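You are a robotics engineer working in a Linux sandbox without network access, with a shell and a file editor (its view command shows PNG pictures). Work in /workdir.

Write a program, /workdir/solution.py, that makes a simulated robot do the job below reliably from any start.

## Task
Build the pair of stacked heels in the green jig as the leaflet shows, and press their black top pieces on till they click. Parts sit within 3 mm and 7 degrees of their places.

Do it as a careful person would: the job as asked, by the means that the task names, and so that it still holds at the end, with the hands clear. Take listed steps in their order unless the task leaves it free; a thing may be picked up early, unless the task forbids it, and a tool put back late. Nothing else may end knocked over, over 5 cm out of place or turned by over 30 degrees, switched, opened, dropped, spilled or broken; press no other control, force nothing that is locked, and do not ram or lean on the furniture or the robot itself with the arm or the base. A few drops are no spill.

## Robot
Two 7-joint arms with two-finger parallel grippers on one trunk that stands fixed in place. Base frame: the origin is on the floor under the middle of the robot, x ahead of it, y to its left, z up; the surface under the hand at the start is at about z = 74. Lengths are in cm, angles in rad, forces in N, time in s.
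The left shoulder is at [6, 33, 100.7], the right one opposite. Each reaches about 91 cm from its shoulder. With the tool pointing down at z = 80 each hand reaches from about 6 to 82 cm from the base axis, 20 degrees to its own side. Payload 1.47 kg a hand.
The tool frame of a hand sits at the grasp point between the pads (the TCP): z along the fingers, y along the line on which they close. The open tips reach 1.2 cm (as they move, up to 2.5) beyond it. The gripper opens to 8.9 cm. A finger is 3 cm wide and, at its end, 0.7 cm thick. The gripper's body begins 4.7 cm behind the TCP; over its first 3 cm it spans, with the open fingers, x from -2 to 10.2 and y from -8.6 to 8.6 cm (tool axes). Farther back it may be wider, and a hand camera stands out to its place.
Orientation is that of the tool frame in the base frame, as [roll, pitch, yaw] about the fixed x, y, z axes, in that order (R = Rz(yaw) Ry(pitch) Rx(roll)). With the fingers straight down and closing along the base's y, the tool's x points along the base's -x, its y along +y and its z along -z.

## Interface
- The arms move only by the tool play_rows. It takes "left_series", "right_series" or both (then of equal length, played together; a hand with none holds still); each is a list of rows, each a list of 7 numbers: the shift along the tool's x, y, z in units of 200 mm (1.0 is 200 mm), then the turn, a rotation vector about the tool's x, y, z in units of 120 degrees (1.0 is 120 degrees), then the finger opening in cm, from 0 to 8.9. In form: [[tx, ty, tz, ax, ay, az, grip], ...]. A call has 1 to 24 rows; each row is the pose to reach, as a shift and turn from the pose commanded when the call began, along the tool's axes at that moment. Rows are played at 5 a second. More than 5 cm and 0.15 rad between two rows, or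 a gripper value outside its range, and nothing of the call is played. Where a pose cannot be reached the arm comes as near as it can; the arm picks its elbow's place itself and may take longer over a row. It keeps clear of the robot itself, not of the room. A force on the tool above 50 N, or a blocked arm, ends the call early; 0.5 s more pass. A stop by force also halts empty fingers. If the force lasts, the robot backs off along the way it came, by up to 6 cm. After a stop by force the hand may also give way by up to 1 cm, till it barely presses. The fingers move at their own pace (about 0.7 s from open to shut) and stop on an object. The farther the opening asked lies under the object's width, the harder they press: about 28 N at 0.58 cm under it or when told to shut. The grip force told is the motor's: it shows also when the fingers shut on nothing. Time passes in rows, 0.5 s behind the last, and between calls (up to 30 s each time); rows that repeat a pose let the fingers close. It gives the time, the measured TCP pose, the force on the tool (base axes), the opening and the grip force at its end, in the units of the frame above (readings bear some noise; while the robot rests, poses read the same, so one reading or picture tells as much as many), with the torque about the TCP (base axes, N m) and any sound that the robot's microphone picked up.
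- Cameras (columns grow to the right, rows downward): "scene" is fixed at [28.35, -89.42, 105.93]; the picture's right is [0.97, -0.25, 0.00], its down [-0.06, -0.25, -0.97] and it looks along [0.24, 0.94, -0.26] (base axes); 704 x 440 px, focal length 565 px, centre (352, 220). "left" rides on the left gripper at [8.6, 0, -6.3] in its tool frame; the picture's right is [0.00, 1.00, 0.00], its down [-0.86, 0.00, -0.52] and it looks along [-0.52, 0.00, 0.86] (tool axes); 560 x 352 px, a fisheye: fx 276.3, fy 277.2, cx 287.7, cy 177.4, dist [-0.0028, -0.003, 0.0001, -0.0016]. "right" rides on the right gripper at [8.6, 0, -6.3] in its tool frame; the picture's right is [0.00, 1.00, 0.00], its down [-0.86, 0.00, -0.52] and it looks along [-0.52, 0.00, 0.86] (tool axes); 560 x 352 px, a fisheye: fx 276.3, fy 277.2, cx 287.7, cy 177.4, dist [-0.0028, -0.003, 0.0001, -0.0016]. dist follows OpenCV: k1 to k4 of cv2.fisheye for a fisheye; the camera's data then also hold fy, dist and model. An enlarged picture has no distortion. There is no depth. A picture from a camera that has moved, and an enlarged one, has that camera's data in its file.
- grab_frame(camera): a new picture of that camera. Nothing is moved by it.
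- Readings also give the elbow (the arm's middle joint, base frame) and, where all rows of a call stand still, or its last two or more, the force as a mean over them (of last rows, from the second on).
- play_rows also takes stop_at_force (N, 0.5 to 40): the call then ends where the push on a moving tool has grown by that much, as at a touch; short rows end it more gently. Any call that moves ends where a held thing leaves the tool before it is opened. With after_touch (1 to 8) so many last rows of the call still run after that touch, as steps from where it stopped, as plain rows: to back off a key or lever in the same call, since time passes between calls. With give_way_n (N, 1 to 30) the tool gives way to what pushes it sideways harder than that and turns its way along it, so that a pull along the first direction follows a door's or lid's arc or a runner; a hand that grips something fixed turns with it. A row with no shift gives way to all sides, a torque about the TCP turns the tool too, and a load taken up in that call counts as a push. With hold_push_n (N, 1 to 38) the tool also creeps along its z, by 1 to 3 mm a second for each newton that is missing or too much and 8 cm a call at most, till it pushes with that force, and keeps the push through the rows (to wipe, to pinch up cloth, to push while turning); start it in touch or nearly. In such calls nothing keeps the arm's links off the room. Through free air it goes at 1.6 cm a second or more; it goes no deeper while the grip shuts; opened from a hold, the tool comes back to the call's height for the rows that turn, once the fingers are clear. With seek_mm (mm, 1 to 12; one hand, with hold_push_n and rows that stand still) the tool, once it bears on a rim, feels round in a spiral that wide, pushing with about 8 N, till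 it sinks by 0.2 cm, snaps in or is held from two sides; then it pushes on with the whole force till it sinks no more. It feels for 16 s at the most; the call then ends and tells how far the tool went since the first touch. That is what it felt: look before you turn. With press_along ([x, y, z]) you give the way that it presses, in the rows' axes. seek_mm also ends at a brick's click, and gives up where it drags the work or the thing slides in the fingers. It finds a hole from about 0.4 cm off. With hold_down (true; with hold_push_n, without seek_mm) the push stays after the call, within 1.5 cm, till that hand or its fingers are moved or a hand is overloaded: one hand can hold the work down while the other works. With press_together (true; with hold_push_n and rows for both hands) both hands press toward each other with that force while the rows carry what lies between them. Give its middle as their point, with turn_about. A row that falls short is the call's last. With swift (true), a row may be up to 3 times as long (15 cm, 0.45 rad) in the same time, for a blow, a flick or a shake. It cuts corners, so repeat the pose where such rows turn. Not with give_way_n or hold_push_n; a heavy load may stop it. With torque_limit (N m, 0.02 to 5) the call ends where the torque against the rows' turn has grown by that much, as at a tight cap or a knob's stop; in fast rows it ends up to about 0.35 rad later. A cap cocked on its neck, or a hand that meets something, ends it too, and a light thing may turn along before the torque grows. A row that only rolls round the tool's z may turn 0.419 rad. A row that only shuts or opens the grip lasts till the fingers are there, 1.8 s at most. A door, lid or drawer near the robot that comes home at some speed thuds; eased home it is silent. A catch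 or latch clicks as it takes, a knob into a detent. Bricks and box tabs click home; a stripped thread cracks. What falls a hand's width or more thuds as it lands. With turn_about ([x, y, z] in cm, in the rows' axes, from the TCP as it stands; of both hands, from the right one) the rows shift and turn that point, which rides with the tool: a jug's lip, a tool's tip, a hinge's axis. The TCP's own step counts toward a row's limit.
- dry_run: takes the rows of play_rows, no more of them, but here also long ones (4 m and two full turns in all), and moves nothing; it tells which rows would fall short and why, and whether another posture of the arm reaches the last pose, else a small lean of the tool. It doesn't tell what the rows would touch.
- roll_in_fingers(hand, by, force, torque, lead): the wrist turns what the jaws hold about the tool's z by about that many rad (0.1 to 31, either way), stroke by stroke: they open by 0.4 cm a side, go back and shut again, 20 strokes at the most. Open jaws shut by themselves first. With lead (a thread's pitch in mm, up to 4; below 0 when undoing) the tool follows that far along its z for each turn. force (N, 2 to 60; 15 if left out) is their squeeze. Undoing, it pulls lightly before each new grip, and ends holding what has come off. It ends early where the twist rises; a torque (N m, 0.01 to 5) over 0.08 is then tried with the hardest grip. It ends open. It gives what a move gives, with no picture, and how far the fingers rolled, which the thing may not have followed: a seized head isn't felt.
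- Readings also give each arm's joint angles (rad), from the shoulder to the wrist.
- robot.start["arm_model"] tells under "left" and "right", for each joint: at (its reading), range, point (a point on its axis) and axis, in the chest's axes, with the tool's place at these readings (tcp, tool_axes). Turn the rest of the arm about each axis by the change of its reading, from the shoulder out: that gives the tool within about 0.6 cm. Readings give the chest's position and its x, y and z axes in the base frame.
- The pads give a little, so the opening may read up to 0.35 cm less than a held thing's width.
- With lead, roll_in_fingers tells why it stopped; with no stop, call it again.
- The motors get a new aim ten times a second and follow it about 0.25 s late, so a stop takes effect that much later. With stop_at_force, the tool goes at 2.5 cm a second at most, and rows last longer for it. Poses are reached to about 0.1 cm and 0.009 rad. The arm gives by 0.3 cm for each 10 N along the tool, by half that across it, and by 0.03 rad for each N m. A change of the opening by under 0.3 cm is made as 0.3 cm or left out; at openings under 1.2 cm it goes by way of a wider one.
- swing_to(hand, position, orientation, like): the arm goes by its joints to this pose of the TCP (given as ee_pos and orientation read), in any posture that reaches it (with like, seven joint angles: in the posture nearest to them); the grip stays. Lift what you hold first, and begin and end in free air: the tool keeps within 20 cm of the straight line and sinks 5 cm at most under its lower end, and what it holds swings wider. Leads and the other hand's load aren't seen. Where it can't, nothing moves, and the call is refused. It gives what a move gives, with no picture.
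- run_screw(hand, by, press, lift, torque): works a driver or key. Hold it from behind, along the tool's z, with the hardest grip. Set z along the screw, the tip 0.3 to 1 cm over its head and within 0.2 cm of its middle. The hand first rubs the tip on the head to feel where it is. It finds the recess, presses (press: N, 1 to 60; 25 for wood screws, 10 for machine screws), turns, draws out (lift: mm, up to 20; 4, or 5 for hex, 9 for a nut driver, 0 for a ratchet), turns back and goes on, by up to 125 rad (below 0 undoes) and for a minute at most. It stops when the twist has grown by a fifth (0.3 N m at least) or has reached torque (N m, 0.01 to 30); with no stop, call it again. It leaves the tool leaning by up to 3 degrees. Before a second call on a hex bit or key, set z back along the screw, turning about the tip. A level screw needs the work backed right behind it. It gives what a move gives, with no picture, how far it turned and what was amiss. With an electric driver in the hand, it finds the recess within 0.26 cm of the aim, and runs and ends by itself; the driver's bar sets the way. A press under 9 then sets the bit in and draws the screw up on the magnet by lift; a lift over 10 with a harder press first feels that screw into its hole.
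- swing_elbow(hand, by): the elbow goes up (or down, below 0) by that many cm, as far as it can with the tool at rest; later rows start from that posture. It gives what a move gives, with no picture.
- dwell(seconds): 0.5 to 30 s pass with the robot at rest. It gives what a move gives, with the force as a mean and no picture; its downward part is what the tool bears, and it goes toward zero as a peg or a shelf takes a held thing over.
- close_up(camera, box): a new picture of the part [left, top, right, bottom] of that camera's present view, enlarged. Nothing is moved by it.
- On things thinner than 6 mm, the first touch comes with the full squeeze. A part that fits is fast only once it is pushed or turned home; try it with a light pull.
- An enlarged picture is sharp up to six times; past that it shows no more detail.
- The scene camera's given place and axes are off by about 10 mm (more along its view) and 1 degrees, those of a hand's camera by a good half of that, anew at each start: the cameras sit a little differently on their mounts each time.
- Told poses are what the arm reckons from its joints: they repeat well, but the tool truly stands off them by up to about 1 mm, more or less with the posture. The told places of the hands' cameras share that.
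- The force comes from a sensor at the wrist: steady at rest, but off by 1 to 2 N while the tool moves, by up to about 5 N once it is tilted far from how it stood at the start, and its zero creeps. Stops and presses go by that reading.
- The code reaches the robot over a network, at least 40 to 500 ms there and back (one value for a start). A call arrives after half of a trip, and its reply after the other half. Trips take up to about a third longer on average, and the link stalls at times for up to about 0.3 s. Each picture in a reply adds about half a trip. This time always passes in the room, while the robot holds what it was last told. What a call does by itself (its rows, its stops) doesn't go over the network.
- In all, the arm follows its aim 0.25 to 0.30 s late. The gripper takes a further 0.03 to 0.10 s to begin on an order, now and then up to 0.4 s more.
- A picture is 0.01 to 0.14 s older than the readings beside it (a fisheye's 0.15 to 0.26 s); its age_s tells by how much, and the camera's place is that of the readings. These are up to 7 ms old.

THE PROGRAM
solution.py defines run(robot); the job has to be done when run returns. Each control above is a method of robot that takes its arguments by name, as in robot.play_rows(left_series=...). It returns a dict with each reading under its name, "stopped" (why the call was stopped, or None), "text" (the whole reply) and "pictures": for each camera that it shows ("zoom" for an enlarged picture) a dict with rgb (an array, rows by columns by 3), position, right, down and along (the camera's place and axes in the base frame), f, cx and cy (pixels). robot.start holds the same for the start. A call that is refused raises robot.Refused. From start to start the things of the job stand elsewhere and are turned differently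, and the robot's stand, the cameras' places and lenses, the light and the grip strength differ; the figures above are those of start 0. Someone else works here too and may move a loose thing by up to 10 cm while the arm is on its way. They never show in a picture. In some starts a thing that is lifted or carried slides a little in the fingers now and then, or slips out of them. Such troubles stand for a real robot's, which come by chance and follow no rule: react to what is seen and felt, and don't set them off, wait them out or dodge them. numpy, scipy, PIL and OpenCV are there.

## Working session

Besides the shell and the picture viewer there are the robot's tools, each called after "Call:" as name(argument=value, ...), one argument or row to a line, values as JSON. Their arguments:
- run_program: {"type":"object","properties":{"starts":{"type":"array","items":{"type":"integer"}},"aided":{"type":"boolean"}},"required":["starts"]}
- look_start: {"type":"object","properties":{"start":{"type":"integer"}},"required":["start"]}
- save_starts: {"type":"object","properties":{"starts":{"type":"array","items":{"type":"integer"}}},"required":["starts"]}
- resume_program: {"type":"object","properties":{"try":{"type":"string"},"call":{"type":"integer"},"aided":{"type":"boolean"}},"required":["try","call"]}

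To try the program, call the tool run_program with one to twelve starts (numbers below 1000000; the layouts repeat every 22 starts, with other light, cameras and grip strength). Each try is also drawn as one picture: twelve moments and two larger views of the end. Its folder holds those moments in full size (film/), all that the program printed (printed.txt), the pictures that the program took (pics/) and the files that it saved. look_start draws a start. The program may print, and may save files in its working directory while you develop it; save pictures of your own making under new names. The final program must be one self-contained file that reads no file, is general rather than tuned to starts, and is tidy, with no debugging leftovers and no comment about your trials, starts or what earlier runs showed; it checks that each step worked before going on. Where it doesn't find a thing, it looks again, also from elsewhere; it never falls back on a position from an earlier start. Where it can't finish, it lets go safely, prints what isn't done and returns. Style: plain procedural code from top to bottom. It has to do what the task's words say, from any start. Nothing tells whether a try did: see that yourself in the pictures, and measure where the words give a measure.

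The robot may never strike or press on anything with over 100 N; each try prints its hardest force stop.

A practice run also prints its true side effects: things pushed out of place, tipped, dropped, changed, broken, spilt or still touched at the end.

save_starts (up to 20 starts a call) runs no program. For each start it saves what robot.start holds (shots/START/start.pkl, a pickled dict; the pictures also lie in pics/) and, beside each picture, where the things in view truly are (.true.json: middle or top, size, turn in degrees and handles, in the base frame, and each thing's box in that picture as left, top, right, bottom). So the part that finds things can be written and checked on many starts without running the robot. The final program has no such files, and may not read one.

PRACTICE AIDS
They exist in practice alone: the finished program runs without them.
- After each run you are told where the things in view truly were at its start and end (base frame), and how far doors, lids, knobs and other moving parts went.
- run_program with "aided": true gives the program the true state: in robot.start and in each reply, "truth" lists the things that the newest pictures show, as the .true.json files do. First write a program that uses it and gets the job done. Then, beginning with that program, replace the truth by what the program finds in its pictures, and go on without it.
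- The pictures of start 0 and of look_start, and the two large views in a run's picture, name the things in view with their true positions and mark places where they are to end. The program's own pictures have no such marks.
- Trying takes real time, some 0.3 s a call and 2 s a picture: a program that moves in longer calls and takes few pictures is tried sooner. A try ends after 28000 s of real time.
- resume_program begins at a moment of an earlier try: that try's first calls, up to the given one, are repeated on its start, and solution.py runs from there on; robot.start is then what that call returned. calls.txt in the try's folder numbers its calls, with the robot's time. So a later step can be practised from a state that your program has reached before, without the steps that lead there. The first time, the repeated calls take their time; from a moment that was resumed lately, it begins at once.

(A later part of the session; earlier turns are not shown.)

```bash
cd /workdir/dev; cat p3_move.py p4_survey.py p5_plan.py
```

```text
# ---------------------------------------------------------------- moving
def note(reply):
    if 'left_ee_pos' in reply:
        world['reading'] = reply
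    return reply


def tool_now(hand):
    T = np.eye(4)
    T[:3, :3] = Rotation.from_euler('xyz', world['reading'][hand + '_orientation']).as_matrix()
    T[:3, 3] = world['reading'][hand + '_ee_pos']
    return T


def gap_now(hand):
    return world['reading'][hand + '_finger_gap']


def stretch(hand, tool):
    """How far the wrist has to be from the shoulder for a tool pose, and how far it has to twist."""
    x, y, z = tool[:3, :3].T @ (apply(tool, (0, 0, -WRIST_BACK)) - world['shoulder'][hand])
    return np.hypot(np.hypot(x, y) - WRIST_ASIDE, z), np.arctan2(y, x)


def reachable(hand, *tools):
    return all(20 < length <= ARM_REACH and abs(twist) <= MAX_TWIST
               for length, twist in (stretch(hand, tool) for tool in tools))


def bearing(hand, point):
    x, y = point[:2] - world['shoulder'][hand][:2]
    return np.arctan2(y, x)


def hand_points(gap):
    """Points on the outside of the hand, in the tool's frame."""
    tip, points = tip_length(gap), []
    for x, y, z in ((1.5, 0, 0), (1.5, 0.7, 0), (1.0, 1.3, 0.9), (1.5, 0, 1.3), (1.5, 0.7, 1.3), (1.5, 0, 2.6),
                    (1.5, 0.7, 2.6), (1.0, 1.3, 2.6), (1.5, 1.8, 4.2), (0.8, 3.0, 5.8), (0.8, 4.3, 7.5)):
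        points += [(a * x, b * (gap / 2 + y), tip - z) for a in (-1, -0.5, 0, 0.5, 1) for b in (-1, 1)]
    for box in (((-2, 0, 2), np.linspace(-5, 5, 9), (-4.7,)), ((7, 8.6, 10.2), (-2, 0, 2), (-4.7, -7.5)),
                ((-6.3, -4), (-2, 0, 2), (-8, -12)), ((-4.5, 4.5), (-4, 0, 4), (-15, -20, -25))):
        points += product(*box)
    return np.array(points, float)


def room_for(hand, tool, gap, obstacles):
    """The least distance from the hand at a pose to the obstacles and the leaflet."""
    points = apply(tool, hand_points(gap))
    twist = stretch(hand, tool)[1]
    wrist = apply(tool, (-WRIST_ASIDE * np.cos(twist), -WRIST_ASIDE * np.sin(twist), -WRIST_BACK))
    points = np.vstack([points, wrist + [(x, y, -6) for x in (-4, 0, 4) for y in (-4, 0, 4)]])
    room = min(before_leaflet(points).min() - 1, points[-50:, 2].min() - world['bench'] - 0.5)
    for kind, T in obstacles:
        if apart(T, tool) < 35:
            room = min(room, outside(kind, T, points).min())
    return room


def play(hand, tools, **options):
    """Pass through tool poses, one a row. Gives the last reply.

    Rows count from the commanded pose, which no reading tells: it is tracked in world['aim']."""
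    for first in range(0, len(tools), 24):
        batch = tools[first:first + 24]
        rows = [[float(v) for v in (*step[:3, 3] / 20, *turn_of(step) / np.radians(120), world['grip'][hand])]
                for step in inverse(world['aim'][hand]) @ np.array(batch)]
        reply = note(world['robot'].play_rows(**{hand + '_series': rows}, **options))
        off = inverse(batch[-1]) @ tool_now(hand)
        share = 1 if reply['stopped'] else max(0.25, 1 - 0.07 / (np.linalg.norm(off[:3, 3]) + 1e-9))
        world['aim'][hand] = batch[-1] @ pose(share * off[:3, 3], share * turn_of(off))
        if reply['stopped']:
            break
    return reply


def leg(start, goal, pace, turn=None):
    """Evenly spaced poses after start up to goal, turning about the vertical by turn."""
    turn = wrap(azimuth_of(goal) - azimuth_of(start)) if turn is None else turn
    rest = turn_of(inverse(start) @ pose(turn=-turn * UP) @ goal)
    shift = goal[:3, 3] - start[:3, 3]
    count = int(max(1, np.ceil(np.linalg.norm(shift) / pace), np.ceil(np.hypot(turn, np.linalg.norm(rest)) / 0.12)))
    tools = []
    for t in np.arange(1, count + 1) / count:
        tools.append(pose(turn=t * turn * UP) @ start @ pose(turn=t * rest))
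        tools[-1][:3, 3] = start[:3, 3] + t * shift
    return tools


def through(hand, stages, **options):
    """Go along straight lines; stages: the pose that each ends at, and the length of its rows."""
    tools = [world['aim'][hand]]
    for goal, pace in stages:
        tools += leg(tools[-1], goal, pace)
    return play(hand, tools[1:] + tools[-1:], **options)


def body_of(hand):
    """Points on the outside of the hand and its load, in the tool's frame."""
    load = world['load']
    if load and load['hand'] == hand:
        return np.vstack([hand_points(load['width']), corners(load['kind'], inverse(load['grasp']))])
    return hand_points(world['grip'][hand])


def drawn_in(hand, tool):
    """The pose, pulled toward the shoulder till it is in reach and clear of the leaflet."""
    body = body_of(hand)
    for _ in range(100):
        if stretch(hand, tool)[0] <= ARM_REACH + 0.1 and before_leaflet(apply(tool, body)).min() > 0.5:
            break
        tool = pose(-0.3 * heading(bearing(hand, tool[:3, 3]))) @ tool
    return tool


def lifted(hand, tool):
    """The pose, raised till the hand and its load are over the tops of all things."""
    return raised(tool, max(0, world['bench'] + CARRY - apply(tool, body_of(hand))[:, 2].min()))


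def travel(hand, goal):
    """Go up, over the tops of all things and down to a pose."""
    start = world['aim'][hand]
    last_joint = SIDE[hand] * world['reading'][hand + '_joint angles'][6]
    twist = last_joint + wrap(stretch(hand, start)[1] - last_joint)
    about = stretch(hand, goal)[1] - twist + bearing(hand, goal[:3, 3]) - bearing(hand, start[:3, 3])
    turn = about + wrap(azimuth_of(goal) - azimuth_of(start) - about)
    over_start, over_goal = lifted(hand, start), lifted(hand, goal)
    way = leg(start, over_start, 1.0) + [over_start]
    way += [drawn_in(hand, lifted(hand, tool)) for tool in leg(over_start, over_goal, 3.0, turn)]
    reply = through(hand, [(tool, 4.0) for tool in way] + [(goal, 1.5)])
    if np.linalg.norm(tool_now(hand)[:3, 3] - goal[:3, 3]) > 0.8:
        raise Trouble('the %s hand did not get where it was sent (%s)' % (hand, reply['stopped']))


def set_grip(hand, opening):
    world['grip'][hand] = float(np.clip(opening, 0, OPEN))
    play(hand, [world['aim'][hand]] * 3)


def lower(hand, level, force, pace):
    """Sink straight down to a height unless something pushes back. Gives how far above it the tool stays."""
    aim = world['aim'][hand]
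    through(hand, [(raised(aim, level - aim[2, 3]), pace)], stop_at_force=force)
    return tool_now(hand)[2, 3] - level


def park(hand):
    travel(hand, tool_pose((36, 46 * SIDE[hand], world['bench'] + 24), 0.5 * SIDE[hand]))
    if world['busy'] == hand:
        world['busy'] = None


def take_turn(hand):
    """Clear the other hand out of the way."""
    if world['busy'] not in (None, hand):
        park(world['busy'])
    world['busy'] = hand


def aimed_at(point, azimuth, lean, distance):
    """The tool pose whose camera has a point in the middle of its picture."""
    return tool_pose(point, azimuth, lean, CAMERA_AT + distance * np.array([-np.sin(CAMERA_TILT), 0, np.cos(CAMERA_TILT)]))


# ---------------------------------------------------------------- survey and calibration
def survey_views(hand, shift=0.0):
    """Wide pictures from above of this hand's half of the bench."""
    take_turn(hand)
    world['grip'][hand] = OPEN
    views = []
    for x, y in ((45, 40), (45, 12), (70, 12), (70, 40)):
        travel(hand, aimed_at((x + shift, SIDE[hand] * (y - shift), world['bench']), 0, CAMERA_TILT, 38))
        views.append(wide_view(hand))
    return views


def adjust_mount(hand, sightings, jig):
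    """Fit the camera's true place on the hand, and the jig's pose, to all views of the jig."""
    def unpack(state):
        return pose(state[:3], state[3:6]), flat(*state[6:10])

    mount = world['mount'][hand]
    state = np.r_[mount[:3, 3], turn_of(mount), jig[:3, 3], yaw_of(jig), np.zeros(3 * len(sightings))]
    sets = []
    for view, T in sightings:
        edges = edges_near(view, 'jig', view['told'] @ mount @ T, 0.12, ())
        misses, weights = edge_misses(view, edges, view['told'] @ mount @ T, 0.05)
        at = (project(view, apply(view['told'] @ mount @ T, edges['points'])) * edges['across']).sum(1)
        sets.append((view, edges, at + misses * edges['scale'], np.sqrt(weights)))

    def errors(state):
        mount, jig = unpack(state)
        parts = [state[:3] / 1.5, state[3:6] / 0.03, [(state[8] - world['bench'] - HEIGHT['jig']) / 0.1], state[10:] / 0.02]
        for (view, edges, found, weights), slack in zip(sets, state[10:].reshape(-1, 3)):
            at = (project(view, apply(jig, edges['points']) + slack, view['told'] @ mount) * edges['across']).sum(1)
            parts.append((at - found) * weights / 1.5)
        return np.concatenate(parts)

    return unpack(least_squares(errors, state, x_scale='jac').x)


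def calibrate(hand, views):
    """Look at the jig from several sides to learn how the camera really sits on the hand."""
    sightings, jig = [], world['jig']
    for view in views:
        T, support = find_jig(view)
        if support > 0.5:
            sightings.append((view, inverse(eye_of(view)) @ T))
    if sightings:
        world['mount'][hand], jig = adjust_mount(hand, sightings, jig)
    take_turn(hand)
    near = min((apply(jig, (x, 0, 0)) for x in (-3, 3)), key=lambda p: np.linalg.norm(p - world['shoulder'][hand]))
    for turn, lean, distance in ((140, 0, 24), (70, 0, 18), (0, 30, 15), (0, 10, 24), (-70, 0, 18), (-140, 0, 18)):
        azimuth = bearing(hand, near) + np.radians(turn)
        travel(hand, drawn_in(hand, aimed_at(near, azimuth, np.radians(lean), distance)))
        view = close_view(hand, apply(jig, [(x, y, 0) for x in (-9, 9) for y in (-6, 6)]))
        guesses = scatter(jig[:2, 3], jig[2, 3], [yaw_of(jig)], 2.4, 0.3)
        T, support = search(view, 'jig', guesses, (1, 1, 1, 0.02, 0.02, 0.05), 0.8)
        if support > 0.5:
            sightings.append((view, inverse(eye_of(view)) @ T))
            world['mount'][hand], jig = adjust_mount(hand, sightings, jig)
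    if len(sightings) < 4:
        raise Trouble('the %s camera could not be calibrated on the jig' % hand)
    return jig


def remember(view, found):
    """Bring the list of loose things up to date with a wide picture."""
    eye = eye_of(view)[:3, 3]
    for thing in found:
        rim = apply(thing['T'], np.c_[FOOTPRINT[thing['kind']][0], np.zeros(len(FOOTPRINT[thing['kind']][0]))])
        if thing['support'] < 0.55 or in_sight(view, rim).mean() < 0.9:
            continue
        thing['worth'] = thing['support'] / np.linalg.norm(thing['T'][:3, 3] - eye)
        same = [old for old in world['things'] if apart(old['T'], thing['T']) < 3]
        if all(old['worth'] < thing['worth'] if old['kind'] == thing['kind'] else old['support'] < thing['support']
               for old in same):
            world['things'] = [old for old in world['things'] if not any(old is one for one in same)] + [thing]


def look_down(hand):
    view = wide_view(hand)
    remember(view, find_things(view))


def survey():
    views = {hand: survey_views(hand) for hand in HANDS}
    jig, support = max((find_jig(view) for hand in HANDS for view in views[hand]), key=lambda one: one[1])
    if support < 0.5:
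        raise Trouble('the jig was not found')
    world['jig'] = flat(*jig[:2, 3], world['bench'] + HEIGHT['jig'], yaw_of(jig))
    world['leaflet'] = find_leaflet(views['left'] + views['right'])
    world['jigs'] = {hand: calibrate(hand, views[hand]) for hand in HANDS[::-1]}
    world['jig'] = world['jigs']['left']
    views = views['left'] + views['right']
    for view in views:
        view.pop('map', None)
        view.pop('names', None)
    world['leaflet'] = find_leaflet(views)
    for view in views:
        remember(view, find_things(view))


def begin(robot):
    start = robot.start
    chest, axes = np.array(start['chest position']), np.array(start['chest axes'])
    world.update(robot=robot, reading=start, bench=74.0, leaflet=None, busy=None, things=[], emptied=[], lens={}, step=STEPS[0], load=None,
                 grip=dict.fromkeys(HANDS, OPEN), mount={hand: np.eye(4) for hand in HANDS},
                 shoulder={hand: chest + np.array(start['arm_model'][hand]['point'][0]) @ axes for hand in HANDS})
    world['aim'] = {hand: tool_now(hand) for hand in HANDS}


# ---------------------------------------------------------------- choosing a grasp
UNFIT = 1000.0                     # the cost of what cannot be done
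DOWEL_TURNS = np.radians([s * a for a in (22, 45, 68, 90, 112, 135, 158) for s in (-1, 1)])


def dowels_in(holder):
    return [holder @ pose((x, 0, HEIGHT['dowel'] - HOLDER_SUNK)) for x in HOLDER_HOLES]


def loose(kind):
    """The poses of the things of a kind that wait on the bench."""
    poses = [thing['T'] for thing in world['things'] if thing['kind'] == kind]
    if kind == 'dowel':
        poses += [T for holder in loose('holder') for T in dowels_in(holder)
                  if all(apart(T, hole) > 2 for hole in world['emptied'])]
    return poses


def places(kind):
    """Where the parts of a kind belong in the finished pair."""
    if kind == 'dowel':
        return [seat @ pose((*hole, HEIGHT[kind] - DOWEL_SUNK)) for seat in places('seat') for hole in HOLES]
    level = sum(HEIGHT[below] for below in LAYERS[:LAYERS.index(kind) + 1]) - POCKET_DEPTH
    return [world['jig'] @ pose((x, 0, level)) for x in POCKETS]


def obstacles(step):
    """What a hand has to keep clear of once a step of the leaflet is done."""
    things = [(kind, T) for kind in (*STEPS, 'holder') for T in loose(kind)] + [('jig', world['jig'])]
    return things + [(kind, T) for kind in STEPS[:STEPS.index(step) + 1] for T in places(kind)]


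def layer_grasps(kind, rough=False):
    """Ways to pinch a layer, best from its flat face to its back. Rough ones do only to move it nearer."""
    sides = [(0, 0.0), (np.pi / 2, 0.6)]
    rim = np.vstack([FOOTPRINT[kind][0], [(s * 0.925 * RADIUS[kind], -BREAST) for s in (-1, 1)]])
    if rough:
        sides += [(s * np.arctan2(*np.abs(rim[-1])), 2.0) for s in (-1, 1)]
    clear = 0.2 + (POCKET_DEPTH if kind == 'seat' and not rough else 0)
    grasps = []
    for (side, cost), flip, lean, spare in product(sides, (0, np.pi), (0, 10, 20, 30, 40, 50)[:6 if rough else 3], (1.6, 0.8)):
        across = rim @ heading(side + flip + np.pi / 2)[:2]
        corner = (heading(side + flip + np.pi / 2) * (across.max() + across.min()) / 2
                  - heading(side + flip) * 1.5 * max(0, 1 - lean / 35) + UP * (clear - HEIGHT[kind]))
        tool = tool_pose(corner, side + flip, np.radians(lean), (-1.5, 0, tip_length(np.ptp(across))))
        grasps.append(dict(grasp=tool, width=np.ptp(across), spare=spare, cost=cost + lean / 12 + 3 * (1.6 - spare)))
    return grasps


def dowel_grasps():
    """Ways to hold a standing dowel by its top, off the middle of the pads to leave room for its neighbour."""
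    width = 2 * DOWEL_RADIUS
    return [dict(grasp=tool_pose((0, 0, -0.9), 0, np.radians(lean), (aside, 0, tip_length(width) - 0.9)),
                 width=width, spare=1.2, cost=lean / 12)
            for lean, aside in product((0, 10, 20, 30, 40), (-0.7, 0.7))]


def strain(hand, kind, T, way, things, turns=DOWEL_TURNS):
    """The cost of having a thing at T in a grasp, and T turned the best way if the thing is round."""
    others = [one for one in things if apart(one[1], T) > (0.5 if kind == 'dowel' else 2) or one[0] == 'jig']
    best = UNFIT, T
    for turn in turns if kind == 'dowel' else (0,):
        turned = T @ pose(turn=turn * UP)
        tool = turned @ way['grasp']
        if reachable(hand, tool, raised(tool, 6)):
            room = min(room_for(hand, tool, way['width'] + spare, others) for spare in (0, way['spare']))
            length, twist = stretch(hand, tool)
            cost = 0.5 / max(min(room, 2), 0.1) + 0.15 * abs(twist) + 0.2 * max(0, length - ARM_REACH + 3)
            if room > 0.15 and cost < best[0]:
                best = cost, turned
    return best


def moves_between(kind, starts, goals, grasps):
    """The cheapest move of a thing from each start to each goal, as a table."""
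    table, things = [[dict(cost=UNFIT, kind=kind, start=start) for _ in goals] for start in starts], obstacles(kind)
    for hand, way in product(HANDS, grasps):
        picks = [strain(hand, kind, T, way, things) for T in starts]
        if min(cost for cost, _ in picks) < UNFIT:
            puts = [strain(hand, kind, T, way, things) for T in goals]
            for (i, (pick, start)), (j, (put, goal)) in product(enumerate(picks), enumerate(puts)):
                if way['cost'] + pick + put < table[i][j]['cost']:
                    table[i][j] = dict(way, cost=way['cost'] + pick + put, kind=kind, hand=hand, start=start, goal=goal)
    return table


def share_out(kind, goals):
    """One move for each goal that a loose thing can be spared for, the cheapest first."""
    starts = loose(kind)
    if not starts:
        return []
    table = moves_between(kind, starts, goals, dowel_grasps() if kind == 'dowel' else layer_grasps(kind))
    pairs = zip(*linear_sum_assignment([[move['cost'] for move in row] for row in table]))
    return sorted((dict(table[i][j], place=goals[j]) for i, j in pairs), key=lambda move: move['cost'])


def move_nearer(kind, start, place):
    """A move that lays a layer on a free spot from where it can be taken to its place; None if there is none."""
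    things, grasps = obstacles(world['step']), layer_grasps(kind, rough=True)
    picks = [(way['cost'] + strain(hand, kind, start, way, things)[0], hand, way) for hand in HANDS for way in grasps]
    cost, hand, way = min(picks, key=lambda pick: pick[0])
    spots = [np.array([x, y, start[2, 3]]) for x in np.arange(34, 58, 3) for y in np.arange(-24, 25, 3)]
    spots = [spot for spot in spots if all(beside(*thing, spot[None])[0] > 7 for thing in things)]
    for spot in sorted(spots, key=lambda spot: np.hypot(spot[0] - 46, spot[1])) if cost < UNFIT else ():
        for turn in (0, 0.7, -0.7):
            goal = flat(*spot, bearing(hand, spot) + turn - azimuth_of(way['grasp']))
            if (strain(hand, kind, goal, way, things)[0] < UNFIT and stretch(hand, goal @ way['grasp'])[0] > 30
                    and moves_between(kind, [goal], [place], layer_grasps(kind))[0][0]['cost'] < UNFIT):
                return dict(way, cost=cost, kind=kind, hand=hand, start=start, goal=goal, place=None)
    return None
```

```bash
cd /workdir/dev; cat p6_handle.py p9_main.py dbg.py
```

```text
# ---------------------------------------------------------------- taking
def forget(kind, T):
    world['things'] = [thing for thing in world['things'] if thing['kind'] != kind or apart(thing['T'], T) > 1.5]


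def enlist(kind, T, support):
    forget(kind, T)
    world['things'].append(dict(kind=kind, T=T, support=support, worth=support / 10))


def on_bench(kind, T):
    """The pose, made level if the thing lies flat on the bench."""
    if tilt_of(T) < 0.05 and abs(T[2, 3] - HEIGHT[kind] - world['bench']) < 0.35:
        return flat(*T[:2, 3], world['bench'] + HEIGHT[kind], yaw_of(T))
    return T


def find_again(hand, kind, T):
    """Measure a loose thing from just above it. If it is not there any more, the list learns of it."""
    listed, known = kind, T
    if kind == 'dowel':
        listed, known = 'holder', min(loose('holder'), key=lambda holder: apart(holder, T))
    wide = wide_view(hand)
    found = find_things(wide)
    guess = min([thing['T'] for thing in found if thing['kind'] == listed and apart(thing['T'], known) < 3] or [known],
                key=lambda one: apart(one, known))
    view = close_view(hand, np.vstack([corners(listed, guess, 0.5), corners(kind, T, 0.5)]))
    seen, support = fit(view, listed, guess, LYING, 0.4)
    forget(listed, known)
    if support > 0.6:
        enlist(listed, on_bench(listed, seen), support)
    remember(wide, found)
    turn = wrap((1 + (listed == 'holder')) * (yaw_of(seen) - yaw_of(known)))
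    if support <= 0.6 or apart(seen, known) > 1 or abs(turn) > 0.25:
        raise Trouble('a %s is not where it was' % listed)
    if kind != 'dowel':
        return on_bench(kind, seen)
    hole = min(dowels_in(seen), key=lambda one: apart(one, T))
    tip, support = fit(view, 'tip', flat(*hole[:3, 3], yaw_of(T)), (0.1, 0.1, 0.05, 0.02, 0.02, 0.01))
    if support < 0.5:
        world['emptied'].append(T)
        raise Trouble('a hole of the holder is empty')
    return flat(*tip[:2, 3], T[2, 3], yaw_of(T))


def holds(move):
    return abs(gap_now(move['hand']) - move['width']) < 0.45


def take(move):
    """Pinch a loose thing and make it the hand's load."""
    hand, kind = move['hand'], move['kind']
    take_turn(hand)
    world['grip'][hand] = move['width'] + move['spare']
    above = move['start'] @ move['grasp']
    travel(hand, drawn_in(hand, lifted(hand, above)))
    T = find_again(hand, kind, move['start'])
    tool = T @ move['grasp']
    if strain(hand, kind, T, move, obstacles(world['step']), (0,))[0] >= UNFIT:
        raise Trouble('something now lies in the way to a %s' % kind)
    through(hand, [(lifted(hand, tool), 1.5), (raised(tool, 1.2), 0.5), (tool, 0.2)], stop_at_force=5)
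    if np.linalg.norm(tool_now(hand)[:3, 3] - tool[:3, 3]) > 0.3:
        raise Trouble('the fingers met something on their way down to a %s' % kind)
    set_grip(hand, move['width'] - 0.8)
    if not holds(move):
        set_grip(hand, move['width'] + move['spare'])
        raise Trouble('the fingers did not close on the %s' % kind)
    forget(kind, T)
    if kind == 'dowel':
        world['emptied'].append(T)
    world['load'] = move


def let_go(move):
    """Open the fingers and rise straight up."""
    hand = move['hand']
    set_grip(hand, move['width'] + move['spare'])
    world['load'] = None
    aim = world['aim'][hand]
    through(hand, [(raised(aim, 1.5), 0.5), (lifted(hand, raised(aim, 6)), 1.5)])


def measure_load(view, move):
    """Bring the grasp up to date with how the load really sits in the fingers. Gives the load's pose."""
    kind, tool, axes = move['kind'], view['tool'], np.abs(move['grasp'][:3, :3])
    held = inverse(move['grasp'])
    best = fit(view, kind, tool @ held, np.r_[axes @ (0.2, 0.1, 0.06), axes @ (0.01, 0.015, 0.02)])
    if best[1] < 0.7:
        pivot = pose((0, 0, tip_length(move['width']) - 0.6))
        guesses = [tool @ pose((x, 0, z)) @ pivot @ pose(turn=(0, turn, 0)) @ inverse(pivot) @ held
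                   for x in np.arange(-1.2, 1.3, 0.3) for z in np.arange(-0.3, 1.3, 0.3) for turn in np.arange(-0.4, 0.41, 0.08)]
        slid = search(view, kind, guesses, np.r_[axes @ (0.5, 0.1, 0.5), axes @ (0.03, 0.1, 0.05)], 0.3, keep=8)
        best = max(best, (slid[0], slid[1] - 0.04), key=lambda one: one[1])
    if best[1] < 0.5:
        raise Trouble('the %s cannot be made out in the fingers' % kind)
    move['grasp'] = inverse(best[0]) @ tool
    return best[0]


def lay_down(move, T):
    """Set the load down on the bench at a free spot."""
    hand, kind = move['hand'], move['kind']
    tool = T @ move['grasp']
    travel(hand, lifted(hand, tool))
    through(hand, [(raised(tool, 1.5), 0.5), (raised(tool, -0.4), 0.15)], stop_at_force=4)
    let_go(move)
    enlist(kind, T, 0.6)


# ---------------------------------------------------------------- placing
NUDGES = [(0, 0), (0, 0), (0.1, 0), (-0.1, 0), (0, 0.1), (0, -0.1), (0.18, 0.06), (-0.18, -0.06), (0, 0)]


def as_seen_by(hand, T):
    """A place in the jig as this hand's own calibration has it."""
    return world['jigs'][hand] @ inverse(world['jig']) @ T


def measure_place(view, move, load):
    """Where the load has to go, from what it goes into: the pocket, the seat or the pair of dowels."""
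    kind, hand = move['kind'], move['hand']
    goal = as_seen_by(hand, move['goal'])
    seat = min((as_seen_by(hand, T) for T in places('seat')), key=lambda T: apart(T, goal))
    pins = [T for T in (as_seen_by(hand, T) for T in places('dowel')) if apart(T, seat) < 2]
    hidden, level = [block_of(kind, load)], (0.3, 0.3, 0.04, 0.003, 0.003, 0.04)
    if kind == 'seat':
        found, support = fit(view, 'pocket', raised(seat, POCKET_DEPTH - HEIGHT['seat']), level, 0.4, hidden)
    else:
        below = 'seat' if kind == 'dowel' else LAYERS[LAYERS.index(kind) - 1]
        guess = min((as_seen_by(hand, T) for T in places(below)), key=lambda T: apart(T, goal))
        others = [block_of('dowel', T, 0.1) for T in pins if apart(T, goal) > 0.5]
        found, support = fit(view, below, guess, level, 0.4, hidden + others)
    if support < 0.5:
        raise Trouble('the place for a %s cannot be made out' % kind)
    if kind == 'dowel':
        hole = min((apply(found, (*hole, 0)) for hole in HOLES), key=lambda p: apart(pose(p), goal))
        return flat(*hole[:2], goal[2, 3], yaw_of(goal))
    if kind != 'seat':
        tips = [fit(view, 'tip', flat(*apply(found, (*hole, 0))[:2], pins[0][2, 3], 0), (0.08, 0.08, 0.04, 0.01, 0.01, 0.01),
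                    0.2, hidden + [block_of(below, found, 0)]) for hole in HOLES]
        if min(support for _, support in tips) > 0.55:
            first, second = (T[:3, 3] for T, _ in tips)
            turn = wrap(np.arctan2(*(second - first)[1::-1]) - yaw_of(found))
            found = flat(*(first + second) / 2, yaw_of(found) + turn / 2) @ pose((0, -HOLES[0][1], 0))
    return flat(*found[:2, 3], goal[2, 3], yaw_of(found))


def entry(kind):
    """How far above its place a part first meets what it goes into."""
    if kind in ('seat', 'dowel'):
        return POCKET_DEPTH if kind == 'seat' else DOWEL_SUNK
    return places('dowel')[0][2, 3] - places(kind)[0][2, 3] + HEIGHT[kind]


def line_up(move):
    """Hold the load beside its place, where the camera sees both, and measure them. Gives the place."""
    hand, kind = move['hand'], move['kind']
    tool = move['goal'] @ move['grasp']
    travel(hand, drawn_in(hand, lifted(hand, pose(-5 * heading(azimuth_of(tool))) @ tool)))
    if not holds(move):
        raise Trouble('the %s has left the fingers' % kind)
    seat = min(places('seat'), key=lambda T: apart(T, move['goal']))
    view = close_view(hand, np.vstack([corners(kind, tool_now(hand) @ inverse(move['grasp']), 1.0),
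                                       corners('seat', seat, 0.3), corners(kind, move['goal'])]))
    return measure_place(view, move, measure_load(view, move))


def feel_in(move, goal):
    """Lower the load into its place, giving way at each touch. Tells whether it went in."""
    hand, kind = move['hand'], move['kind']
    tool, depth = goal @ move['grasp'], entry(kind)
    stages = [(lifted(hand, tool), 0.5), (raised(tool, depth + 0.45), 0.5)]
    through(hand, stages, stop_at_force=5)
    if np.linalg.norm((tool_now(hand) - stages[-1][0])[:3, 3]) > 0.3 or not holds(move):
        return False
    left = lower(hand, tool[2, 3] + depth - 0.45, 3.5, 0.1) + depth - 0.45
    if kind == 'top':
        return abs(left - depth) < 0.3 or left < depth
    if left > depth - 0.25 and kind != 'seat':
        left = lower(hand, tool[2, 3] + depth - 0.45, 6, 0.1) + depth - 0.45
    if left > depth - 0.25:
        return False
    for force in (5, 7, 9):
        left = lower(hand, tool[2, 3] - 0.1, force, 0.2) - 0.1
        if left < 0.2:
            break
    return holds(move)


def push_till_click(hand, limit):
    """Press down with growing force. Tells whether a click was heard."""
    start, zero = tool_now(hand), world['reading'][hand + '_contact_force'][2]
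    for _ in range(16):
        aim, now = world['aim'][hand], tool_now(hand)
        goal = raised(aim, -0.2)
        reply = play(hand, leg(aim, goal, 0.1) + [goal] * 2)
        if not reply['stopped']:
            world['aim'][hand] = goal
        if 'heard:' in reply['text'] and 'snap' in reply['text'].split('heard:')[1]:
            return True
        if reply['stopped'] or reply[hand + '_contact_force'][2] - zero > limit or start[2, 3] - now[2, 3] > 0.9:
            break
    return False


def ease_off(hand):
    """Take the load off the arm without drawing the tool back."""
    for _ in range(2):
        play(hand, [raised(tool_now(hand), 0.05)] * 2)


def check(hand, kind, goal):
    """Look whether a part sits in its place. Gives its pose, or None if it is not seen, and the verdict."""
    view = close_view(hand, corners(kind, goal, 1.0))
    if kind == 'dowel':
        T, support = fit(view, 'tip', goal, (0.06, 0.06, 0.5, 0.03, 0.03, 0.01), 0.4)
    else:
        pins = [block_of('dowel', T, 0.15) for T in places('dowel')] if kind not in ('seat', 'top') else []
        fits = [fit(view, kind, raised(goal, up), (0.3, 0.3, 0.4, 0.06, 0.06, 0.06), 0.4, pins) for up in (0, 0.5)]
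        T, support = max(fits, key=lambda one: one[1])
    off = inverse(goal) @ T
    return (T if support > 0.5 else None), (support > 0.5 and np.linalg.norm(off[:3, 3]) < 0.3 and tilt_of(off) < 0.045
                                            and abs(yaw_of(off)) < 0.08)


def put(move):
    """Bring the load into its place in the jig, let go of it and look whether it sits."""
    hand, kind = move['hand'], move['kind']
    for nudge in NUDGES:
        goal = line_up(move)
        shift = flat(0, 0, 0, azimuth_of(goal @ move['grasp']))[:3, :2] @ nudge
        if feel_in(move, pose(shift) @ goal):
            break
    else:
        raise Trouble('a %s does not go into its place' % kind)
    clicked = kind == 'top' and push_till_click(hand, 38)
    if kind == 'top':
        ease_off(hand)
    let_go(move)
    T, sits = check(hand, kind, goal)
    log('placed', kind, sits, clicked, ps(goal), ps(T), truth_near(goal, 1.5))
    if not sits:
        raise Trouble('a %s does not sit in its place' % kind)


# ---------------------------------------------------------------- the job
def look_for(kind, count, near):
    """Look over the bench, first round a point, till that many loose things of a kind are known."""
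    hand = world['busy'] or 'right'
    take_turn(hand)
    world['grip'][hand] = OPEN
    if near is not None:
        travel(hand, drawn_in(hand, aimed_at((*near[:2], world['bench']), bearing(hand, near), CAMERA_TILT, 30)))
        look_down(hand)
    for shift, side in product((0, 6), sorted(HANDS, key=lambda side: side != hand)):
        if len(loose(kind)) >= count:
            return
        world['emptied'] = []
        for view in survey_views(side, shift):
            remember(view, find_things(view))


def carry_out(move):
    log('=====', move['kind'], move['hand'], '%.1f' % move['cost'], ps(move['start']), ps(move['goal']), ps(move['grasp']), 'relocate' if move['place'] is None else '')
    try:
        take(move)
        if move['place'] is None:
            lay_down(move, move['goal'])
        else:
            put(move)
        return True
    except Trouble as trouble:
        log('TROUBLE', trouble, [t for t in _TRUTH.get('last', []) if t['tilt'] > 2])
        hand = move['hand']
        world['near'] = tool_now(hand)[:3, 3]
        if world['load'] and holds(move):
            raise
        if world['load']:
            world['load'] = None
            travel(hand, drawn_in(hand, aimed_at((*world['near'][:2], world['bench']), bearing(hand, world['near']), CAMERA_TILT, 30)))
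            wide_view(hand)
            log('DROPPED', [t for t in _TRUTH.get('last', [])])
        if 'sit' in str(trouble): raise
        return False


def do_step(kind):
    world['step'] = kind
    goals = places(kind)
    for _ in range(len(goals) + 8):
        if len(loose(kind)) < len(goals):
            look_for(kind, len(goals), world.get('near'))
        moves = share_out(kind, goals)
        if not moves:
            raise Trouble('no %s was found' % kind)
        move = moves[0] if moves[0]['cost'] < UNFIT else kind != 'dowel' and move_nearer(kind, moves[0]['start'], moves[0]['place'])
        if not move:
            raise Trouble('a %s cannot be reached' % kind)
        if carry_out(move):
            goals = [T for T in goals if T is not move['place']]
        if not goals:
            return
    raise Trouble('the %s step failed too often' % kind)


def gather():
    """Bring the layers nearer that no hand can take straight to the jig, while the way to them is free."""
    for kind in LAYERS:
        for move in share_out(kind, places(kind)):
            nearer = move['cost'] >= UNFIT and move_nearer(kind, move['start'], move['place'])
            if nearer:
                carry_out(nearer)


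def run(robot):
    begin(robot)
    try:
        survey()
        for h in HANDS: log('mount', h, ps(world['mount'][h]), 'jig', ps(world['jigs'][h]))
        gather()
        for kind in STEPS:
            do_step(kind)
        log('DONE')
    except Trouble as trouble:
        log('GAVE UP', trouble)
    for hand in HANDS:
        park(hand)


# ======================= development wrapper =======================
import pickle as _pk, time as _tm, traceback as _tb, builtins as _bi
from PIL import Image as _Im
np.set_printoptions(precision=2, suppress=True, linewidth=200)
_T0 = _tm.time(); _N = [0]; _VIEWS = []; _TRUTH = {}
def log(*a):
    with open('log.txt', 'a') as f: _bi.print('[%d %.0f]' % (_N[0], world.get('reading', {}).get('time', 0)), *a, file=f)
def print(*a): log('PRINT', *a)
def ps(T):
    return 'None' if T is None else '(%.2f %.2f %.2f | %.1f %.1f %.1f)' % (*T[:3, 3], *np.degrees(Rotation.from_matrix(T[:3, :3]).as_euler('xyz')))
_KNOWN = ('time', 'left', 'right', 'chest', 'truth')
class _Spy:
    def __init__(s, r): s.r = r; s.start = r.start
    def __getattr__(s, name):
        def call(**kw):
            _N[0] += 1
            r = getattr(s.r, name)(**kw)
            if name not in ('grab_frame', 'close_up'):
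                h = 'left' if 'left_series' in kw or kw.get('hand') == 'left' else 'right'
                odd = [l.replace('the force on the tool changed by as much as was asked', 'touch')[:(45 if 'as was asked' in l else 200)] for l in r['text'].split('\n') if l and not l.startswith(_KNOWN)]
                log('  .', name[:5], h[0], len(kw.get(h + '_series', [])), {k: v for k, v in kw.items() if 'series' not in k} or '', r.get(h + '_ee_pos'), 'F', r.get(h + '_contact_force'), 'gap', r.get(h + '_finger_gap'), r.get(h + '_finger_force'), odd or '')
            if r.get('truth'): _TRUTH['last'] = r['truth']
            return r
        return call
def truth_near(T, d=3):
    return [(t['name'], t['centre'], t['yaw'], t['tilt']) for t in _TRUTH.get('last', []) if np.hypot(*(np.array(t['centre'][:2]) - T[:2, 3])) < d]
_mv = make_view
def make_view(picture, hand):
    v = _mv(picture, hand); v['n'] = _N[0]; v['fits'] = []; v['gap'] = gap_now(hand) if hand else 0; v['mount'] = world['mount'].get(hand); v['truth'] = _TRUTH.get('last')
    _VIEWS.append(v); return v
_fit = fit; _search = search; _depth = [0]
def fit(view, kind, guess, spread, span=0.3, blocks=(), prior=None):
    T, s = _fit(view, kind, guess, spread, span, blocks, prior)
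    if not _depth[0]: view['fits'].append((kind, T, s, blocks, guess, eye_of(view)))
    return T, s
def search(view, kind, guesses, spread, step, blocks=(), keep=3):
    _depth[0] += 1
    T, s = _search(view, kind, guesses, spread, step, blocks, keep)
    _depth[0] -= 1
    view['fits'].append((kind, T, s, blocks, guesses[len(guesses) // 2], eye_of(view)))
    return T, s
_ml = measure_load; _mp = measure_place; _fi = feel_in
def measure_load(view, move):
    g = move['grasp']
    try: return _ml(view, move)
    finally: log('load', move['kind'], ps(g @ inverse(move['grasp'])), ['%.2f' % f[2] for f in view['fits']], truth_near(view['tool'] @ inverse(move['grasp']), 1.0))
def measure_place(view, move, load):
    n = len(view['fits'])
    try: return _mp(view, move, load)
    finally: log('place', [(f[0], ps(f[1])[:20], '%.2f' % f[2]) for f in view['fits'][n:]])
def feel_in(move, goal):
    ok = _fi(move, goal); log('feel', move['kind'], ok, (tool_now(move['hand']) - goal @ move['grasp'])[:3, 3]); return ok
_run = run
def run(robot):
    try:
        _run(_Spy(robot))
    except BaseException:
        log(_tb.format_exc()); _bi.print(_tb.format_exc()[-400:])
    log('real time', _tm.time() - _T0)
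    _pk.dump(dict(views=[{k: x for k, x in v.items() if k not in ('image', 'map', 'names', 'rgb')} | {'jpg': cv2.imencode('.png', v['rgb'])[1]} for v in _VIEWS],
                  world={k: x for k, x in world.items() if k not in ('robot', 'lens', 'reading')}), open('views.pkl', 'wb'))
```

```bash
cd /workdir; cat dev/lg.sh; for s in 2 3 4 5 7 8 9 10; do echo "== $s"; ls runs/009_start$s | tr '\n' ' '; wc -l runs/009_start$s/log.txt; tail -3 runs/009_start$s/log.txt | cut -c1-260; done
```

```text
#!/bin/bash
# lg.sh run_start [from-pattern] : the log without the plain moves
sed -n "/${2:-mount right}/,\$p" /workdir/runs/$1/log.txt | grep -v '\. play_ . [0-9]*  .*[0-9] $' | cut -c1-${3:-230}
== 2
log.txt pics printed.txt solution.py 146 runs/009_start2/log.txt
[167 433] ===== dowel left 3.4 (79.71 11.74 79.20 | 0.0 0.0 -25.5) (65.72 -14.90 80.02 | 0.0 0.0 -68.0) (-1.20 0.00 0.35 | 180.0 -20.0 0.0) 
[168 433]   . play_ r 19  [36.03, -46.07, 97.99] F [0.4, -0.1, 0.6] gap 1.96 0.0 
[169 439]   . play_ l 23  [78.67, 12.26, 84.33] F [-0.1, -0.2, -0.2] gap 1.99 0.0 
== 3
log.txt pics printed.txt solution.py 156 runs/009_start3/log.txt
[165 423] load tan (0.01 0.01 -0.07 | 0.1 0.3 0.7) ['0.77'] [('heel lift', [61.1, -26.1, 82.0], -89.0, 0)]
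[165 423] place [('brown', '(61.46 -21.03 77.35 ', '0.81'), ('tip', '(61.04 -19.93 79.92 ', '0.82'), ('tip', '(60.99 -22.11 79.92 ', '0.84')]
[166 423]   . play_ r 15 {'stop_at_force': 5} [61.3, -20.97, 82.85] F [0.4, -0.5, -0.4] gap 5.41 27.5 
== 4
log.txt pics printed.txt solution.py 162 runs/009_start4/log.txt
[170 470] ===== tan right 1.2 (76.35 -24.44 74.97 | 0.0 -0.2 -112.5) (61.26 3.95 78.51 | 0.0 0.0 -90.0) (0.00 -0.10 1.40 | 180.0 0.0 180.0) 
[171 470]   . play_ l 22  [36.04, 46.03, 97.93] F [-0.7, 0.3, -0.6] gap 7.12 0.1 
[172 476]   . play_ r 20  [76.31, -24.4, 83.35] F [-0.3, 0.0, 0.5] gap 7.12 0.0 
== 5
log.txt pics printed.txt solution.py 158 runs/009_start5/log.txt
[169 457] feel brown True [ 0.02 -0.    0.01]
[170 457]   . play_ l 3  [61.1, 6.47, 78.93] F [-0.5, -0.4, -0.4] gap 7.16 0.1 
[171 459]   . play_ l 7  [61.09, 6.48, 84.94] F [-0.9, 0.1, -0.8] gap 7.16 0.1 
== 7
log.txt pics printed.txt solution.py 158 runs/009_start7/log.txt
[166 459] DROPPED [{'name': 'heel seat', 'centre': [61.3, -15.9, 75.7], 'size': [5.8, 5.7, 1.5], 'yaw': -90.0, 'tilt': 0, 'foot_top_z': [75.0, 76.5]}, {'name': 'heel dowel', 'centre': [60.9, -3.0, 77.7], 'size': [0.8, 0.8, 4.6], 'yaw': -135.0, 'tilt': 0, 'foot
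[167 459]   . play_ l 5  [46.12, 10.94, 94.18] F [0.3, 0.4, -0.1] gap 8.88 0.0 
[168 462] ===== tan left 0.7 (46.91 9.89 75.05 | 0.0 0.0 2.4) (61.14 -3.96 78.54 | 0.0 0.0 -90.0) (0.00 -0.10 1.40 | 180.0 0.0 0.0) 
== 8
log.txt pics printed.txt solution.py 149 runs/009_start8/log.txt
[165 446] place [('seat', '(66.30 -4.10 76.38 |', '0.80'), ('tip', '(65.92 -3.00 79.87 |', '0.86'), ('tip', '(65.90 -5.16 79.87 |', '0.81')]
[166 446]   . play_ r 14 {'stop_at_force': 5} [66.24, -4.03, 82.75] F [0.1, -0.1, -0.3] gap 5.56 28.0 
[167 450]   . play_ r 10 {'stop_at_force': 3.5} [66.26, -4.04, 81.82] F [-0.1, 0.0, -0.2] gap 5.56 27.5 
== 9
log.txt pics printed.txt solution.py 155 runs/009_start9/log.txt
[164 435]   . play_ r 4  [61.1, -21.09, 83.93] F [-0.2, -0.2, -0.3] gap 5.39 27.6 
[165 436] load tan (0.16 0.10 -0.05 | 0.5 0.0 -0.3) ['0.78'] [('heel lift', [61.1, -21.2, 82.0], -90.0, 0)]
[165 436] place [('brown', '(61.41 -15.99 77.41 ', '0.80'), ('tip', '(61.00 -14.90 79.97 ', '0.82'), ('tip', '(60.99 -17.09 79.98 ', '0.82')]
== 10
log.txt pics printed.txt solution.py 151 runs/009_start10/log.txt
[158 428] ===== tan right 0.8 (37.60 6.25 74.98 | 0.3 -0.1 169.9) (61.26 -5.98 78.61 | 0.0 0.0 -89.9) (0.00 -0.10 1.40 | 180.0 0.0 180.0) 
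[159 428]   . play_ l 24  [35.93, 46.02, 97.94] F [-0.8, -0.2, -0.4] gap 7.1 0.0 
[160 435]   . play_ r 23  [37.62, 6.38, 83.25] F [0.0, -0.5, -0.3] gap 7.1 0.0 
```

```bash
cd /workdir; for s in 0 1 2 3 4 5 6 7 8 9 10 11; do echo "== $s $(stat -c '%y' runs/009_start$s/log.txt | cut -c12-19) first pic $(ls -tr --time-style=+%T -l runs/009_start$s/pics | sed -n 2p | awk '{print $6}') n=$(tail -1 runs/009_start$s/log.txt | cut -c1-50) $(cat runs/009_start$s/printed.txt | head -c 200)"; done; free -m; nproc
```

```text
== 0 20:07:19 first pic 00:00:00 n=[81 197] real time 277.3458549976349 
    ~~~~~~^^^^^^^^^^^^^^^^^^^^^^^^^^^^^^^^^^^^^^^^^^^^^^^^^^^^^^^^^^^^^^^^^^^^^^^^^^^^^^^
  File "solution.py", line 627, in travel
    raise Trouble('the %s hand did not get where it was sent (%s)' 
== 1 20:08:38 first pic 00:00:00 n=[109 287] real time 376.59647512435913 
== 2 20:11:23 first pic 00:00:00 n=[169 439]   . play_ l 23  [78.67, 12.26, 84.33] F  
== 3 20:11:37 first pic 00:00:00 n=[166 423]   . play_ r 15 {'stop_at_force': 5} [61. 
== 4 20:11:23 first pic 00:00:00 n=[172 476]   . play_ r 20  [76.31, -24.4, 83.35] F  
== 5 20:13:19 first pic 00:00:00 n=[171 459]   . play_ l 7  [61.09, 6.48, 84.94] F [- 
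== 6 20:09:03 first pic 00:00:00 n=[116 333] real time 402.1026756763458 
== 7 20:43:45 first pic 00:00:00 n=[168 462] ===== tan left 0.7 (46.91 9.89 75.05 | 0 
== 8 20:43:42 first pic 00:00:00 n=[167 450]   . play_ r 10 {'stop_at_force': 3.5} [6 
== 9 20:43:43 first pic 00:00:00 n=[165 436] place [('brown', '(61.41 -15.99 77.41 ', 
== 10 20:11:12 first pic 00:00:00 n=[160 435]   . play_ r 23  [37.62, 6.38, 83.25] F [ 
== 11 20:09:31 first pic 00:00:00 n=[123 346] real time 445.0661051273346 
               total        used        free      shared  buff/cache   available
Mem:            3984         354        3657          13         193        3630
Swap:              0           0           0
2
```

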